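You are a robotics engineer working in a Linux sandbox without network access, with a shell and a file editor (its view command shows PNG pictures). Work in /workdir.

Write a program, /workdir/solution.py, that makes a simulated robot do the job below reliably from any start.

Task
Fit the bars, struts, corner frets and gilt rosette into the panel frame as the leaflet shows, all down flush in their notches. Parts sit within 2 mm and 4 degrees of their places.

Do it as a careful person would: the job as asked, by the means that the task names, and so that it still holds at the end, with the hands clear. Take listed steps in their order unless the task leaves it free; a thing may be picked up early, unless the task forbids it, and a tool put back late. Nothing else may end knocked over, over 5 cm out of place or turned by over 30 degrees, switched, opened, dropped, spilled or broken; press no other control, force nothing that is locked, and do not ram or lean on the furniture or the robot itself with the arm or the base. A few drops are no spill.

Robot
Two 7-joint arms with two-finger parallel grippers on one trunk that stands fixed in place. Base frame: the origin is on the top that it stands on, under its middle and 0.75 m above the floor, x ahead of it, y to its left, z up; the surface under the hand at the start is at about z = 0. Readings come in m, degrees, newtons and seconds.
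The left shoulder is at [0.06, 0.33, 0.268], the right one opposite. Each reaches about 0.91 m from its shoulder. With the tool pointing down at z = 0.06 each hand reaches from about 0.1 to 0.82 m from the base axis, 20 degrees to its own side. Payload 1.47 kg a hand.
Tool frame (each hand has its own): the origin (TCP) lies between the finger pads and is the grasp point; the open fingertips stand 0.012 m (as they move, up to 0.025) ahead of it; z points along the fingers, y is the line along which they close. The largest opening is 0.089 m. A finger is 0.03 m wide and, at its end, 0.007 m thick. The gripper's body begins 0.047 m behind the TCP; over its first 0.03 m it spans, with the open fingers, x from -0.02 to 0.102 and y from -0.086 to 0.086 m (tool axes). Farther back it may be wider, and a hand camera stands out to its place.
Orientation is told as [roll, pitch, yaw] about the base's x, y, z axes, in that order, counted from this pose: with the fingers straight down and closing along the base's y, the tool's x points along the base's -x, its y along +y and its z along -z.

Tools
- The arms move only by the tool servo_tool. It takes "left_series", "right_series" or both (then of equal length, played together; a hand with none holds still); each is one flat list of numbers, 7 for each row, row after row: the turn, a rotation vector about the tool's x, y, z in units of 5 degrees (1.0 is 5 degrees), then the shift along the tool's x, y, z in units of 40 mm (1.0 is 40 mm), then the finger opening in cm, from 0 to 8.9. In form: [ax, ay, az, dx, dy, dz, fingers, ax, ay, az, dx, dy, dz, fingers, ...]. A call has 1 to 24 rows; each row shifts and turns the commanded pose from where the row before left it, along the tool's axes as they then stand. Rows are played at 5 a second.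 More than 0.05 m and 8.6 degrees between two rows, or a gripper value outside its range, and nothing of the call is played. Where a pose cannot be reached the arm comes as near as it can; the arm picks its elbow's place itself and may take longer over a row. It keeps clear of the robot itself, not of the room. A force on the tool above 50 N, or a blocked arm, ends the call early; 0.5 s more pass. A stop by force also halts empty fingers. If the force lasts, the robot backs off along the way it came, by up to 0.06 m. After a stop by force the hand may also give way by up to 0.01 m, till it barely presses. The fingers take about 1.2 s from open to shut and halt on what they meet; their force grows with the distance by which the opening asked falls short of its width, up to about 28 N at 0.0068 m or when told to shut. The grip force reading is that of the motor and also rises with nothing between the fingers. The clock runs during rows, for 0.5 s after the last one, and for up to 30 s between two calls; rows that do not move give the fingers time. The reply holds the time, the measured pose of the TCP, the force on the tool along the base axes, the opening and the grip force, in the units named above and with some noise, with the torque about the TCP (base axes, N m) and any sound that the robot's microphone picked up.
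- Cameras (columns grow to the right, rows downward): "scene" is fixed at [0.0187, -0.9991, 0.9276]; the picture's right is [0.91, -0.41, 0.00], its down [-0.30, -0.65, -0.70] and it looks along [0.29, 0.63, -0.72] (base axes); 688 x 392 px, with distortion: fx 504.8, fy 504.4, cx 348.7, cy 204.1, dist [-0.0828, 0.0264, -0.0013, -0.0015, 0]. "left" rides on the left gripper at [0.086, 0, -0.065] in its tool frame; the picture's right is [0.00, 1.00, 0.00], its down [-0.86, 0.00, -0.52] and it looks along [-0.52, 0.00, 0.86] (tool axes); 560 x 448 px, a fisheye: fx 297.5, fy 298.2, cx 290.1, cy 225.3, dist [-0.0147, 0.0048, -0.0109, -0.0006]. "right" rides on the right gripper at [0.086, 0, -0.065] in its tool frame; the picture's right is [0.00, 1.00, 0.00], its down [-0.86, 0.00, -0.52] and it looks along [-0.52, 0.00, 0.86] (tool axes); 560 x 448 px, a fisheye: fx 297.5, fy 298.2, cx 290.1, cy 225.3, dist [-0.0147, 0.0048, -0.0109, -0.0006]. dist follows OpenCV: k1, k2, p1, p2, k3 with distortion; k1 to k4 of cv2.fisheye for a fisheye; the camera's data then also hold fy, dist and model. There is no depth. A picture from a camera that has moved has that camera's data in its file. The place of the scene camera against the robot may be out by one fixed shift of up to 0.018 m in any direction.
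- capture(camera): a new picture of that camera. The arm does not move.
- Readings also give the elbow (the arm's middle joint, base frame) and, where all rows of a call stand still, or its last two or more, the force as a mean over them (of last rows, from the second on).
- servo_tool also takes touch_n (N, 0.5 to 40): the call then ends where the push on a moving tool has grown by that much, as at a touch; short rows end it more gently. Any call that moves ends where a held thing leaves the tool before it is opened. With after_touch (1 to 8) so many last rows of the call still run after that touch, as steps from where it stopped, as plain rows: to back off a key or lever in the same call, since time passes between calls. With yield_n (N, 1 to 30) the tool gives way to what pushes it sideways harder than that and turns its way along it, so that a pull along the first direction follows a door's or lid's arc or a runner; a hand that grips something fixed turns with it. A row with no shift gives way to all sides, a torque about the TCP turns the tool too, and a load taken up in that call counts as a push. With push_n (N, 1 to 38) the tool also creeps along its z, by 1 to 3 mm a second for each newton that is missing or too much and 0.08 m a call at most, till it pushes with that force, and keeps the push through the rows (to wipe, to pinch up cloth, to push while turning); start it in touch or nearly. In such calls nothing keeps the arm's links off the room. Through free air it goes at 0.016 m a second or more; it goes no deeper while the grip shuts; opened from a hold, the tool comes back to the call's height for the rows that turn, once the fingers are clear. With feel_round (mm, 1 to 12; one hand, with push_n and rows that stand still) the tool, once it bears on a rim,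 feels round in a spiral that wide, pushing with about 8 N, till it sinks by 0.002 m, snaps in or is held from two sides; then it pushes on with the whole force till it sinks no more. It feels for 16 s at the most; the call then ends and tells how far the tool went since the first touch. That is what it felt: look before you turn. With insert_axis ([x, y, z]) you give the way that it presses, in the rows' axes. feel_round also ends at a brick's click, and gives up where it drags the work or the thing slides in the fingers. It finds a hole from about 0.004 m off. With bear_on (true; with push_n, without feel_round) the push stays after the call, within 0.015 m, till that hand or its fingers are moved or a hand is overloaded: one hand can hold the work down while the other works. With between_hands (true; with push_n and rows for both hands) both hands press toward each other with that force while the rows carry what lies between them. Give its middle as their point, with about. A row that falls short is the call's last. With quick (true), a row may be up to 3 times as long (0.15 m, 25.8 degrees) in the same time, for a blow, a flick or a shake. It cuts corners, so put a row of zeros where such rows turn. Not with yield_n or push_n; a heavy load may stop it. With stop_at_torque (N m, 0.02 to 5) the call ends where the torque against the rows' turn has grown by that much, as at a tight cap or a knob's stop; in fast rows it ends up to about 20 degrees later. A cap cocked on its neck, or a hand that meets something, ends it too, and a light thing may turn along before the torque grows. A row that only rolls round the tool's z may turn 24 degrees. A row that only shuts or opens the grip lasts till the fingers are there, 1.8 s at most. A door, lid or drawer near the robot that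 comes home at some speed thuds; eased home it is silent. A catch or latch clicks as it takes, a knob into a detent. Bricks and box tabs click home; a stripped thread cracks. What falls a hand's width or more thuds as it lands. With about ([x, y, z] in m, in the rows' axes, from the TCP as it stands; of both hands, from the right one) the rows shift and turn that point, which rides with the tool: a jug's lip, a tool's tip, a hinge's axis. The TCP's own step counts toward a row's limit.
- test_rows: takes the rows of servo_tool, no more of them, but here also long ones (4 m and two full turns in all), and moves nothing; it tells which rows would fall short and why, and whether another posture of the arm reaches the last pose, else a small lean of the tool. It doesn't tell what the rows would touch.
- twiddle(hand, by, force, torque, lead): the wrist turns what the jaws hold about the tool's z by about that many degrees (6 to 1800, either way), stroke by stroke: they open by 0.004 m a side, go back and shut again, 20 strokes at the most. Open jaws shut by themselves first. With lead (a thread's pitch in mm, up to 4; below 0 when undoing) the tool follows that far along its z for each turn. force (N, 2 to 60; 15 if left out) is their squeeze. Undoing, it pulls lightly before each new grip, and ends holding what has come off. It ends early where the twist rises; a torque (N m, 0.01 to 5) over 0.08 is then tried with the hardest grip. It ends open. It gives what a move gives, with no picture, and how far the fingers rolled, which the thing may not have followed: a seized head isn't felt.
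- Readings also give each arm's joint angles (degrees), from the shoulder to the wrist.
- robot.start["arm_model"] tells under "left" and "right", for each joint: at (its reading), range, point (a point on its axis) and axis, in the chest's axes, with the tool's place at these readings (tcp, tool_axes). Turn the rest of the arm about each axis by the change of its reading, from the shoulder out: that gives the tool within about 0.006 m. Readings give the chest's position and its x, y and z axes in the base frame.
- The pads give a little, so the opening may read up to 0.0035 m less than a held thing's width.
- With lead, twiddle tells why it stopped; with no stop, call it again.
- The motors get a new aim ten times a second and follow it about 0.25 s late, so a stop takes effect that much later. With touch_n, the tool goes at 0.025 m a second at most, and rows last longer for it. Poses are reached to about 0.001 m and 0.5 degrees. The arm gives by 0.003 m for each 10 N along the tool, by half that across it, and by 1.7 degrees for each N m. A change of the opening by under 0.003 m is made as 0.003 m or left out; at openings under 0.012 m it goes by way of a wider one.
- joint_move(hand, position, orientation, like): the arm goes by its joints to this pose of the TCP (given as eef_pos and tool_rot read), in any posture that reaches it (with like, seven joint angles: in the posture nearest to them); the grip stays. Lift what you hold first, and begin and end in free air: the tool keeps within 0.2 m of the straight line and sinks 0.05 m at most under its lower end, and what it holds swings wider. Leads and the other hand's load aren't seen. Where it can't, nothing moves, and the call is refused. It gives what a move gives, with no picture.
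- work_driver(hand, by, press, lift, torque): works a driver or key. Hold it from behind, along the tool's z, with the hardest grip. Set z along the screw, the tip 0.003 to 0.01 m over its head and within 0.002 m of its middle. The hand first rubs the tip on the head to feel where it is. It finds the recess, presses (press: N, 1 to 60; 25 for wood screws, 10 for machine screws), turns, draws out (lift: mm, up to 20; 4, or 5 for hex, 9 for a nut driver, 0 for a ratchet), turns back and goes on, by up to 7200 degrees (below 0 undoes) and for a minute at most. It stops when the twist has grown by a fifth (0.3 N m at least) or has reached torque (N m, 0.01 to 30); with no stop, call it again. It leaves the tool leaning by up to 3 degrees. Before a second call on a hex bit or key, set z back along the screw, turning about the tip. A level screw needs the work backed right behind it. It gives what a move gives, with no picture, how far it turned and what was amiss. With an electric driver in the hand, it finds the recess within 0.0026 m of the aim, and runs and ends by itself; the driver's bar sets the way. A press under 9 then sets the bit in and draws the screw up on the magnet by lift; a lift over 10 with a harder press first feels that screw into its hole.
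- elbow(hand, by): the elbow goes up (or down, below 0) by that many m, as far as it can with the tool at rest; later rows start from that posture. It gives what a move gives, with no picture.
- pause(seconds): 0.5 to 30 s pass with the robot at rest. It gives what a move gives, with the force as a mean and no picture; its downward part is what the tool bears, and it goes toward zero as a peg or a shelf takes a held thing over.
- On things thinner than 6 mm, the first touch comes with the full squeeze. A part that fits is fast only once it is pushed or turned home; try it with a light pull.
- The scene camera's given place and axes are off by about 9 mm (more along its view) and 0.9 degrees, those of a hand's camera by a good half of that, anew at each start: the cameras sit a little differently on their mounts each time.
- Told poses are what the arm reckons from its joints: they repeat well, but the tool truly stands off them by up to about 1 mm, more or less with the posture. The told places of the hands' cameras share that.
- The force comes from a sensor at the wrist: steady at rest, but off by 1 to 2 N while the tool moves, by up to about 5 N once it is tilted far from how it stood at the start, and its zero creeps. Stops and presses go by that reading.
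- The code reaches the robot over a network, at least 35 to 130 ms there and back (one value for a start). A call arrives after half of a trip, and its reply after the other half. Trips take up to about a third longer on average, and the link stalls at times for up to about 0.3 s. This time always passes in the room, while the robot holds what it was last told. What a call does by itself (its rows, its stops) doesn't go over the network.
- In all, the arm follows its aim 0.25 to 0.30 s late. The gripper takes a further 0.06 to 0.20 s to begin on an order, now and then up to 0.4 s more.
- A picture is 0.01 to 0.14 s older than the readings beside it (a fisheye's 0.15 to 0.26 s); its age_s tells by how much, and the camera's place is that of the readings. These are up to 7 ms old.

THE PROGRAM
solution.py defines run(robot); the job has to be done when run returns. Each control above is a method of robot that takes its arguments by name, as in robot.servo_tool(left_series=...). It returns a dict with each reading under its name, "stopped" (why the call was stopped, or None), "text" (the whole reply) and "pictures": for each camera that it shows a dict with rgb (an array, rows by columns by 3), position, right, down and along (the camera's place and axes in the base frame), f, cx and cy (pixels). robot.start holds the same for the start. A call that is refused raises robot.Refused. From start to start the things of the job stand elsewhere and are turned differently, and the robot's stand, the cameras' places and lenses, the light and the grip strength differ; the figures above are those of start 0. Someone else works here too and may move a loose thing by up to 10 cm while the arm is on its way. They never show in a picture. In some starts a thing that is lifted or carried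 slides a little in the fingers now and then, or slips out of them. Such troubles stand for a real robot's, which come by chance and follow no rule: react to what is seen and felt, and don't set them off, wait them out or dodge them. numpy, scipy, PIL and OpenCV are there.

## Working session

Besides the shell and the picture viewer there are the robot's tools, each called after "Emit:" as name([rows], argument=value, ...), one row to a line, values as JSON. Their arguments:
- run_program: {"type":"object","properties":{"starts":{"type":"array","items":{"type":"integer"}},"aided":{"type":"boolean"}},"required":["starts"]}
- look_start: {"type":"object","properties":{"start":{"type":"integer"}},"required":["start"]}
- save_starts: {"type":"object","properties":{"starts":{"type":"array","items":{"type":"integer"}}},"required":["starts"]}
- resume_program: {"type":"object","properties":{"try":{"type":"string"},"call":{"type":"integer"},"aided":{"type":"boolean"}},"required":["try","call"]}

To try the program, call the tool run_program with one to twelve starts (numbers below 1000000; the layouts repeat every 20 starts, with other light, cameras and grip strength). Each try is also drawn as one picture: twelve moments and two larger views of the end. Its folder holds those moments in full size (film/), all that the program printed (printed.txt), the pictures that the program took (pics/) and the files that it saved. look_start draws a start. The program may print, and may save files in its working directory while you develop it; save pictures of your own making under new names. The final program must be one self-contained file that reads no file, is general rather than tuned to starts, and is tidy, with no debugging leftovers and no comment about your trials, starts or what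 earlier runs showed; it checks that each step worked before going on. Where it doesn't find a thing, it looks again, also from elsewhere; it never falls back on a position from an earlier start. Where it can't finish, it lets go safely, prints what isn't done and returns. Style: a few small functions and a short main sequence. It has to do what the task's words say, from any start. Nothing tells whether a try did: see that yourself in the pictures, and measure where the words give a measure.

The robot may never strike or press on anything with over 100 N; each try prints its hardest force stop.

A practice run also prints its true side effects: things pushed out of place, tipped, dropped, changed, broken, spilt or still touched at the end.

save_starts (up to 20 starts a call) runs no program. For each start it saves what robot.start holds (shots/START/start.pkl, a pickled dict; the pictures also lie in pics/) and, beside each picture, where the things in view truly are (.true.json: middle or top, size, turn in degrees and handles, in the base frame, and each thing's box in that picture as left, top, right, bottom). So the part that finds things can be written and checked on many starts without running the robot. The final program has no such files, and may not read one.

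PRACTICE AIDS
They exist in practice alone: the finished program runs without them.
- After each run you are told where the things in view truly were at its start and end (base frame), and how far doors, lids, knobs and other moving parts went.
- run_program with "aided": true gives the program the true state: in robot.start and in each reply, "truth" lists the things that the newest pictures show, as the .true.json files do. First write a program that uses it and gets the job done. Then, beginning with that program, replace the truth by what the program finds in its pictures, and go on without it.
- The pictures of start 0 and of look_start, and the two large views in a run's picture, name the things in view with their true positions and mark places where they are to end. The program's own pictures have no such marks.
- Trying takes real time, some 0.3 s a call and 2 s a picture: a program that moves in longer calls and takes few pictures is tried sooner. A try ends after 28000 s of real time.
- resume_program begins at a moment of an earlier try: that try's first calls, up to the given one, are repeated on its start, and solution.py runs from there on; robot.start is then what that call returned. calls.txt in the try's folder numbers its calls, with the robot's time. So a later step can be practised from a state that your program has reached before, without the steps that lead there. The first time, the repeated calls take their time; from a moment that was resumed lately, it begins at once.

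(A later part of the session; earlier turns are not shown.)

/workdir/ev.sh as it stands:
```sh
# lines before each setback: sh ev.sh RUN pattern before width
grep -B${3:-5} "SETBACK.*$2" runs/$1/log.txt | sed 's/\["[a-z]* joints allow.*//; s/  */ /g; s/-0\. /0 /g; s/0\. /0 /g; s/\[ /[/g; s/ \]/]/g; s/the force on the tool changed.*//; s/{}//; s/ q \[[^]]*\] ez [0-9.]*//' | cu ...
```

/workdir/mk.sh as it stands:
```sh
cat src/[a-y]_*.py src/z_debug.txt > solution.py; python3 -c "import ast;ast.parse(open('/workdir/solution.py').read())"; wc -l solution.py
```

```bash
cd /workdir && sh mk.sh && cp solution.py good_027.py && sed -i 's/P_BAR, P_SMALL = 1.0, 0.35/P_BAR, P_SMALL = 0.0, 0.75/; s/rng.uniform(0.15, 1.0)/rng.uniform(0.35, 1.0)/' exp9.txt && cat good_027.py exp9.txt > solution.py
```

```text
1180 solution.py
```

Emit:
run_program(starts=[5,16,17,1,10,11], aided=true)

```text
start 5: the program ran to its end; ended at 1673 s after 939 calls; force stops 0; side effects: none; picture: runs/027_start5/film.png
truly, at the start (base frame, m): notched bar middle [0.398, 0.209, 0.021], turned 0.0 degrees; notched bar middle [0.398, 0.309, 0.021], turned 1.0 degrees; bridging bar middle [0.388, 0.259, 0.021], turned -1.0 degrees; bridging bar middle [0.408, 0.359, 0.021], turned 0.0 degrees; short strut middle [0.493, -0.156, 0.021], turned 2.0 degrees; short strut middle [0.465, -0.282, 0.021], turned -7.0 degrees; short strut middle [0.493, -0.256, 0.021], turned 2.0 degrees; short strut middle [0.46, -0.342, 0.021], turned -103.0 degrees; corner fret middle [0.312, -0.149, 0.021], turned 57.0 degrees; corner fret middle [0.388, -0.246, 0.021], turned 180.0 degrees; corner fret middle [0.37, -0.344, 0.021], turned -160.0 degrees; corner fret middle [0.238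, -0.223, 0.021], turned -127.0 degrees; gilt rosette middle [0.256, -0.332, 0.028], turned 165.0 degrees; panel frame middle [0.388, 0.024, 0.023], turned -90.0 degrees; green work board middle [0.388, 0.024, 0.006], turned -90.0 degrees; lattice panel leaflet middle [0.672, -0.005, 0.133], turned -90.0 degrees
truly, at the end (base frame, m): notched bar middle [0.43, 0.024, 0.025], turned -90.0 degrees; notched bar middle [0.346, 0.024, 0.025], turned -90.0 degrees; bridging bar middle [0.388, -0.018, 0.025], turned 0.0 degrees; bridging bar middle [0.388, 0.066, 0.025], turned 0.0 degrees; short strut middle [0.467, 0.025, 0.025], turned 0.0 degrees; short strut middle [0.309, 0.024, 0.025], turned 0.0 degrees; short strut middle [0.388, 0.103, 0.025], turned 90.0 degrees; short strut middle [0.388, -0.055, 0.025], turned -90.0 degrees; corner fret middle [0.299, 0.054, 0.039], turned 55.0 degrees; corner fret middle [0.294, -0.07, 0.025], turned -180.0 degrees; corner fret middle [0.482, -0.07, 0.025], turned -90.0 degrees; corner fret middle [0.285, 0.046, 0.045], turned 55.0 degrees; gilt rosette middle [0.256, -0.332, 0.028], turned 165.0 degrees; paper cup middle [0.29, -0.52, 0.075], turned -105.0 degrees; sip flap middle [0.388, -0.538, 0.018], turned to 0.0 degrees (shut 0.0, open 184.0); cup lid middle [0.415, -0.545, 0.009], turned -105.0 degrees
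truly, parts that move: sip flap turns from 0 (shut) to 184 (open) degrees: 0 at the start, 0 to 0 on the way, 0 at the end
Looking again: the fingers missed the bridging bar.
Looking again: the left hand finds no strut to take.
Looking again: staged drop.
Looking again: staged drop.
Looking again: staged drop.
Looking again: staged drop.
Looking again: staged drop.
Looking again: staged drop.
Looking again: the right hand finds no corner fret to take.
Looking again: the left hand finds no corner fret to take.
Looking again: the right hand finds no corner fret to take.
Looking again: the left hand finds no corner fret to take.
Looking again: the right hand finds no corner fret to take.
Looking again: the left hand finds no corner fret to take.
Looking again: the right hand finds no corner fret to take.
Not fitted: corner fret, corner fret, rosette

start 16: the program ran to its end; ended at 3050 s after 1540 calls; force stops 0; side effects: none; picture: runs/027_start16/film.png
truly, at the start (base frame, m): notched bar middle [0.398, 0.109, 0.021], turned 0.0 degrees; notched bar middle [0.398, 0.209, 0.021], turned 1.0 degrees; bridging bar middle [0.388, 0.159, 0.021], turned -1.0 degrees; bridging bar middle [0.408, 0.259, 0.021], turned 0.0 degrees; short strut middle [0.493, -0.256, 0.021], turned 2.0 degrees; short strut middle [0.493, -0.306, 0.021], turned -2.0 degrees; short strut middle [0.498, -0.338, 0.021], turned -173.0 degrees; short strut middle [0.458, -0.443, 0.021], turned -47.0 degrees; corner fret middle [0.388, -0.266, 0.021], turned -90.0 degrees; corner fret middle [0.388, -0.346, 0.021], turned 180.0 degrees; corner fret middle [0.365, -0.44, 0.021], turned -31.0 degrees; corner fret middle [0.296, -0.238, 0.021], turned -18.0 degrees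; gilt rosette middle [0.251, -0.379, 0.028], turned 4.0 degrees; lattice panel leaflet middle [0.666, -0.056, 0.133], turned -91.0 degrees; panel frame middle [0.388, -0.076, 0.023], turned -90.0 degrees; green work board middle [0.388, -0.076, 0.006], turned -90.0 degrees
truly, at the end (base frame, m): notched bar middle [0.428, -0.075, 0.025], turned -90.0 degrees; notched bar middle [0.345, -0.075, 0.025], turned -90.0 degrees; bridging bar middle [0.387, -0.033, 0.025], turned 0.0 degrees; bridging bar middle [0.386, -0.117, 0.025], turned 0.0 degrees; short strut middle [0.465, -0.075, 0.025], turned 0.0 degrees; short strut middle [0.308, -0.075, 0.025], turned -1.0 degrees; short strut middle [0.387, 0.004, 0.025], turned 89.0 degrees; short strut middle [0.386, -0.154, 0.025], turned -90.0 degrees; corner fret middle [0.396, -0.271, 0.021], turned 0.0 degrees; corner fret middle [0.292, -0.168, 0.025], turned 179.0 degrees; corner fret middle [0.482, 0.019, 0.025], turned 0.0 degrees; corner fret middle [0.396, -0.361, 0.021], turned 0.0 degrees; gilt rosette middle [0.251, -0.378, 0.028], turned 4.0 degrees; paper cup middle [0.29, -0.62, 0.075], turned -105.0 degrees; sip flap middle [0.388, -0.638, 0.018], turned to 0.0 degrees (shut 0.0, open 184.0); cup lid middle [0.415, -0.645, 0.009], turned -105.0 degrees
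truly, parts that move: sip flap turns from 0 (shut) to 184 (open) degrees: 0 at the start, 0 to 0 on the way, 0 at the end
Looking again: the left hand finds no strut to take.
Looking again: the fingers missed the strut.
Looking again: staged drop.
Looking again: staged drop.
Looking again: staged drop.
Looking again: the corner fret does not go in.
Looking again: staged drop.
Looking again: the right hand finds no notched bar to take.
Looking again: the left hand finds no strut to take.
Looking again: staged drop.
Looking again: the corner fret does not go in.
Looking again: the corner fret does not go in.
Looking again: the corner fret has slid in the fingers.
Looking again: the corner fret has slid in the fingers.
Looking again: staged drop.
Looking again: the corner fret has slid in the fingers.
Looking again: the corner fret does not go in.
Looking again: the corner fret has slid in the fingers.
Looking again: the corner fret has slid in the fingers.
Looking again: the corner fret does not go in.
Looking again: the corner fret does not go in.
Looking again: the corner fret has slid in the fingers.
Not fitted: corner fret, corner fret, rosette

start 17: the program ran to its end; ended at 1136 s after 682 calls; force stops 0; side effects: none; picture: runs/027_start17/film.png
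truly, at the start (base frame, m): notched bar middle [0.348, 0.159, 0.021], turned 0.0 degrees; notched bar middle [0.348, 0.259, 0.021], turned 1.0 degrees; bridging bar middle [0.338, 0.209, 0.021], turned -1.0 degrees; bridging bar middle [0.358, 0.309, 0.021], turned 0.0 degrees; short strut middle [0.443, -0.206, 0.021], turned 2.0 degrees; short strut middle [0.414, -0.385, 0.021], turned -29.0 degrees; short strut middle [0.485, -0.286, 0.021], turned -25.0 degrees; short strut middle [0.443, -0.356, 0.021], turned -2.0 degrees; corner fret middle [0.338, -0.216, 0.021], turned -90.0 degrees; corner fret middle [0.364, -0.285, 0.021], turned -18.0 degrees; corner fret middle [0.328, -0.363, 0.021], turned -92.0 degrees; corner fret middle [0.199, -0.266, 0.021], turned 159.0 degrees; gilt rosette middle [0.21, -0.377, 0.028], turned -55.0 degrees; paper cup middle [0.235, -0.69, 0.075], turned -80.0 degrees; paper cup middle [0.24, -0.57, 0.075], turned -105.0 degrees; sip flap middle [0.333, -0.72, 0.018], turned to 0.0 degrees (shut 0.0, open 184.0)
truly, at the end (base frame, m): notched bar middle [0.38, -0.025, 0.025], turned -90.0 degrees; notched bar middle [0.296, -0.026, 0.025], turned -90.0 degrees; bridging bar middle [0.338, 0.017, 0.025], turned 0.0 degrees; bridging bar middle [0.338, -0.068, 0.025], turned 0.0 degrees; short strut middle [0.417, -0.025, 0.025], turned 0.0 degrees; short strut middle [0.338, -0.105, 0.025], turned 90.0 degrees; short strut middle [0.259, -0.026, 0.025], turned 0.0 degrees; short strut middle [0.338, 0.053, 0.025], turned 90.0 degrees; corner fret middle [0.432, -0.12, 0.025], turned -90.0 degrees; corner fret middle [0.244, 0.069, 0.025], turned 89.0 degrees; corner fret middle [0.432, 0.069, 0.025], turned 0.0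 degrees; corner fret middle [0.244, -0.12, 0.025], turned -180.0 degrees; gilt rosette middle [0.339, -0.026, 0.032], turned 0.0 degrees; paper cup middle [0.24, -0.57, 0.075], turned -105.0 degrees; sip flap middle [0.338, -0.588, 0.018], turned to 0.0 degrees (shut 0.0, open 184.0); cup lid middle [0.365, -0.595, 0.009], turned -105.0 degrees
truly, parts that move: sip flap turns from 0 (shut) to 184 (open) degrees: 0 at the start, 0 to 0 on the way, 0 at the end
Looking again: the left hand finds no strut to take.
Looking again: staged drop.
Looking again: staged drop.
Looking again: staged drop.
Looking again: staged drop.
Looking again: staged drop.
Looking again: staged drop.
Not fitted: nothing

start 1: the program ran to its end; ended at 3234 s after 1654 calls; force stops 0; side effects: none; picture: runs/027_start1/film.png
truly, at the start (base frame, m): notched bar middle [0.398, 0.209, 0.021], turned 0.0 degrees; notched bar middle [0.398, 0.309, 0.021], turned 1.0 degrees; bridging bar middle [0.388, 0.259, 0.021], turned -1.0 degrees; bridging bar middle [0.408, 0.359, 0.021], turned 0.0 degrees; short strut middle [0.493, -0.156, 0.021], turned 2.0 degrees; short strut middle [0.493, -0.206, 0.021], turned -2.0 degrees; short strut middle [0.383, -0.308, 0.021], turned 62.0 degrees; short strut middle [0.458, -0.304, 0.021], turned 25.0 degrees; corner fret middle [0.565, -0.343, 0.017], turned 86.0 degrees; corner fret middle [0.388, -0.246, 0.021], turned 180.0 degrees; corner fret middle [0.363, -0.151, 0.021], turned -13.0 degrees; corner fret middle [0.272, -0.159, 0.021], turned -34.0 degrees; gilt rosette middle [0.233, -0.33, 0.028], turned 46.0 degrees; panel frame middle [0.388, 0.024, 0.023], turned -90.0 degrees; green work board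 middle [0.388, 0.024, 0.006], turned -90.0 degrees; lattice panel leaflet middle [0.66, 0.01, 0.133], turned -90.0 degrees
truly, at the end (base frame, m): notched bar middle [0.429, 0.02, 0.025], turned -91.0 degrees; notched bar middle [0.345, 0.021, 0.025], turned -91.0 degrees; bridging bar middle [0.388, 0.062, 0.025], turned -1.0 degrees; bridging bar middle [0.387, -0.021, 0.025], turned -1.0 degrees; short strut middle [0.466, 0.019, 0.025], turned -1.0 degrees; short strut middle [0.308, 0.022, 0.025], turned 178.0 degrees; short strut middle [0.386, -0.059, 0.025], turned 89.0 degrees; short strut middle [0.389, 0.099, 0.025], turned 89.0 degrees; corner fret middle [0.296, 0.116, 0.025], turned 89.0 degrees; corner fret middle [0.291, -0.072, 0.025], turned 179.0 degrees; corner fret middle [0.483, 0.112, 0.025], turned -1.0 degrees; corner fret middle [0.395, -0.203, 0.021], turned 0.0 degrees; gilt rosette middle [0.233, -0.33, 0.028], turned 46.0 degrees; paper cup middle [0.29, -0.52, 0.075], turned -105.0 degrees; sip flap middle [0.388, -0.538, 0.018], turned to 0.0 degrees (shut 0.0, open 184.0); cup lid middle [0.415, -0.545, 0.009], turned -105.0 degrees
truly, parts that move: sip flap turns from 0 (shut) to 184 (open) degrees: 0 at the start, 0 to 0 on the way, 0 at the end
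Looking again: the left hand was stopped on its way.
Looking again: the left hand finds no strut to take.
Looking again: staged drop.
Looking again: the strut does not sit flush.
Looking again: staged drop.
Looking again: staged drop.
Looking again: the strut does not go in.
Looking again: the strut does not go in.
Looking again: the strut does not sit flush.
Looking again: staged drop.
Looking again: the right hand was stopped on its way.
Looking again: staged drop.
Looking again: the right hand was stopped on its way.
Looking again: the right hand was stopped on its way.
Looking again: staged drop.
Looking again: the corner fret does not go in.
Looking again: the corner fret has slid in the fingers.
Looking again: the corner fret does not go in.
Looking again: the corner fret has slid in the fingers.
Looking again: the corner fret has slid in the fingers.
Looking again: the corner fret has slid in the fingers.
Not fitted: corner fret, rosette

start 10: the program ran to its end; ended at 2524 s after 1378 calls; force stops 0; side effects: none; picture: runs/027_start10/film.png
truly, at the start (base frame, m): notched bar middle [0.398, 0.159, 0.021], turned 0.0 degrees; notched bar middle [0.398, 0.259, 0.021], turned 1.0 degrees; bridging bar middle [0.388, 0.209, 0.021], turned -1.0 degrees; bridging bar middle [0.408, 0.309, 0.021], turned 0.0 degrees; short strut middle [0.446, -0.186, 0.021], turned -19.0 degrees; short strut middle [0.466, -0.4, 0.021], turned 71.0 degrees; short strut middle [0.485, -0.264, 0.021], turned 73.0 degrees; short strut middle [0.493, -0.356, 0.021], turned -2.0 degrees; corner fret middle [0.388, -0.216, 0.021], turned -90.0 degrees; corner fret middle [0.378, -0.315, 0.021], turned 113.0 degrees; corner fret middle [0.391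, -0.429, 0.009], turned 40.0 degrees; corner fret middle [0.231, -0.204, 0.021], turned -119.0 degrees; gilt rosette middle [0.238, -0.344, 0.028], turned 29.0 degrees; panel frame middle [0.388, -0.026, 0.023], turned -90.0 degrees; green work board middle [0.388, -0.026, 0.006], turned -90.0 degrees; lattice panel leaflet middle [0.664, -0.054, 0.133], turned -91.0 degrees
truly, at the end (base frame, m): notched bar middle [0.43, -0.023, 0.025], turned -90.0 degrees; notched bar middle [0.347, -0.023, 0.025], turned -90.0 degrees; bridging bar middle [0.389, 0.019, 0.025], turned 0.0 degrees; bridging bar middle [0.388, -0.065, 0.025], turned 0.0 degrees; short strut middle [0.31, -0.023, 0.025], turned 0.0 degrees; short strut middle [0.388, -0.103, 0.025], turned 90.0 degrees; short strut middle [0.389, 0.056, 0.025], turned 90.0 degrees; short strut middle [0.468, -0.023, 0.025], turned -1.0 degrees; corner fret middle [0.482, -0.118, 0.025], turned -90.0 degrees; corner fret middle [0.294, -0.117, 0.025], turned 179.0 degrees; corner fret middle [0.483, 0.071, 0.025], turned 0.0 degrees; corner fret middle [0.295, 0.071, 0.025], turned 90.0 degrees; gilt rosette middle [0.338, -0.147, 0.05], turned 68.0 degrees; paper cup middle [0.29, -0.57, 0.075], turned -105.0 degrees; sip flap middle [0.388, -0.588, 0.018], turned to 0.0 degrees (shut 0.0, open 184.0); cup lid middle [0.415, -0.595, 0.009], turned -105.0 degrees
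truly, parts that move: sip flap turns from 0 (shut) to 184 (open) degrees: 0 at the start, 0 to 0 on the way, 0 at the end
Looking again: the left hand finds no strut to take.
Looking again: staged drop.
Looking again: staged drop.
Looking again: staged drop.
Looking again: staged drop.
Looking again: the right hand was stopped on its way.
Looking again: staged drop.
Looking again: staged drop.
Looking again: the corner fret does not go in.
Looking again: the corner fret does not go in.
Looking again: the corner fret does not go in.
Looking again: the right hand was stopped on its way.
Looking again: the right hand was stopped on its way.
Looking again: the right hand finds no corner fret to take.
Looking again: the corner fret is not where it was.
Looking again: staged drop.
Looking again: the left hand finds no rosette to take.
Looking again: staged drop.
Looking again: the right hand finds no rosette to take.
Looking again: the left hand finds no rosette to take.
Looking again: the right hand finds no rosette to take.
Looking again: the left hand finds no rosette to take.
Looking again: the right hand finds no rosette to take.
Looking again: the left hand finds no rosette to take.
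Not fitted: rosette

start 11: the program ran to its end; ended at 2076 s after 1094 calls; force stops 0; side effects: none; picture: runs/027_start11/film.png
truly, at the start (base frame, m): notched bar middle [0.398, 0.209, 0.021], turned 0.0 degrees; notched bar middle [0.428, 0.336, 0.021], turned 175.0 degrees; bridging bar middle [0.388, 0.259, 0.021], turned -1.0 degrees; bridging bar middle [0.408, 0.359, 0.021], turned 0.0 degrees; short strut middle [0.492, -0.142, 0.021], turned -157.0 degrees; short strut middle [0.52, -0.223, 0.021], turned 9.0 degrees; short strut middle [0.46, -0.346, 0.021], turned 2.0 degrees; short strut middle [0.494, -0.277, 0.021], turned -4.0 degrees; corner fret middle [0.34, -0.337, 0.021], turned -162.0 degrees; corner fret middle [0.382, -0.213, 0.021], turned -175.0 degrees; corner fret middle [0.263, -0.358, 0.021], turned -86.0 degrees; corner fret middle [0.303, -0.146, 0.021], turned -101.0 degrees; gilt rosette middle [0.238, -0.254, 0.028], turned -140.0 degrees; panel frame middle [0.388, 0.024, 0.023], turned -90.0 degrees; green work board middle [0.388, 0.024, 0.006], turned -90.0 degrees; lattice panel leaflet middle [0.669, 0.104, 0.133], turned -91.0 degrees
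truly, at the end (base frame, m): notched bar middle [0.344, 0.024, 0.025], turned -89.0 degrees; notched bar middle [0.428, 0.025, 0.025], turned -89.0 degrees; bridging bar middle [0.386, 0.067, 0.025], turned 1.0 degrees; bridging bar middle [0.387, -0.017, 0.025], turned 1.0 degrees; short strut middle [0.465, 0.026, 0.025], turned -179.0 degrees; short strut middle [0.307, 0.024, 0.025], turned -179.0 degrees; short strut middle [0.385, 0.104, 0.025], turned 91.0 degrees; short strut middle [0.387, -0.054, 0.025], turned 91.0 degrees; corner fret middle [0.481, -0.068, 0.025], turned -89.0 degrees; corner fret middle [0.294, -0.071, 0.025], turned -179.0 degrees; corner fret middle [0.479, 0.12, 0.025], turned 1.0 degrees; corner fret middle [0.291, 0.118, 0.025], turned 90.0 degrees; gilt rosette middle [0.386, 0.025, 0.032], turned -89.0 degrees; paper cup middle [0.29, -0.52, 0.075], turned -105.0 degrees; sip flap middle [0.388, -0.538, 0.018], turned to 0.0 degrees (shut 0.0, open 184.0); cup lid middle [0.415, -0.545, 0.009], turned -105.0 degrees
truly, parts that move: sip flap turns from 0 (shut) to 184 (open) degrees: 0 at the start, 0 to 0 on the way, 0 at the end
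Looking again: the left hand was stopped on its way.
Looking again: the left hand finds no strut to take.
Looking again: staged drop.
Looking again: staged drop.
Looking again: the right hand was stopped on its way.
Looking again: staged drop.
Looking again: the right hand was stopped on its way.
Looking again: the strut is not where it was.
Looking again: staged drop.
Looking again: staged drop.
Looking again: staged drop.
Looking again: the fingers met something.
Looking again: the fingers met something.
Looking again: the corner fret does not sit flush.
Not fitted: nothing
```

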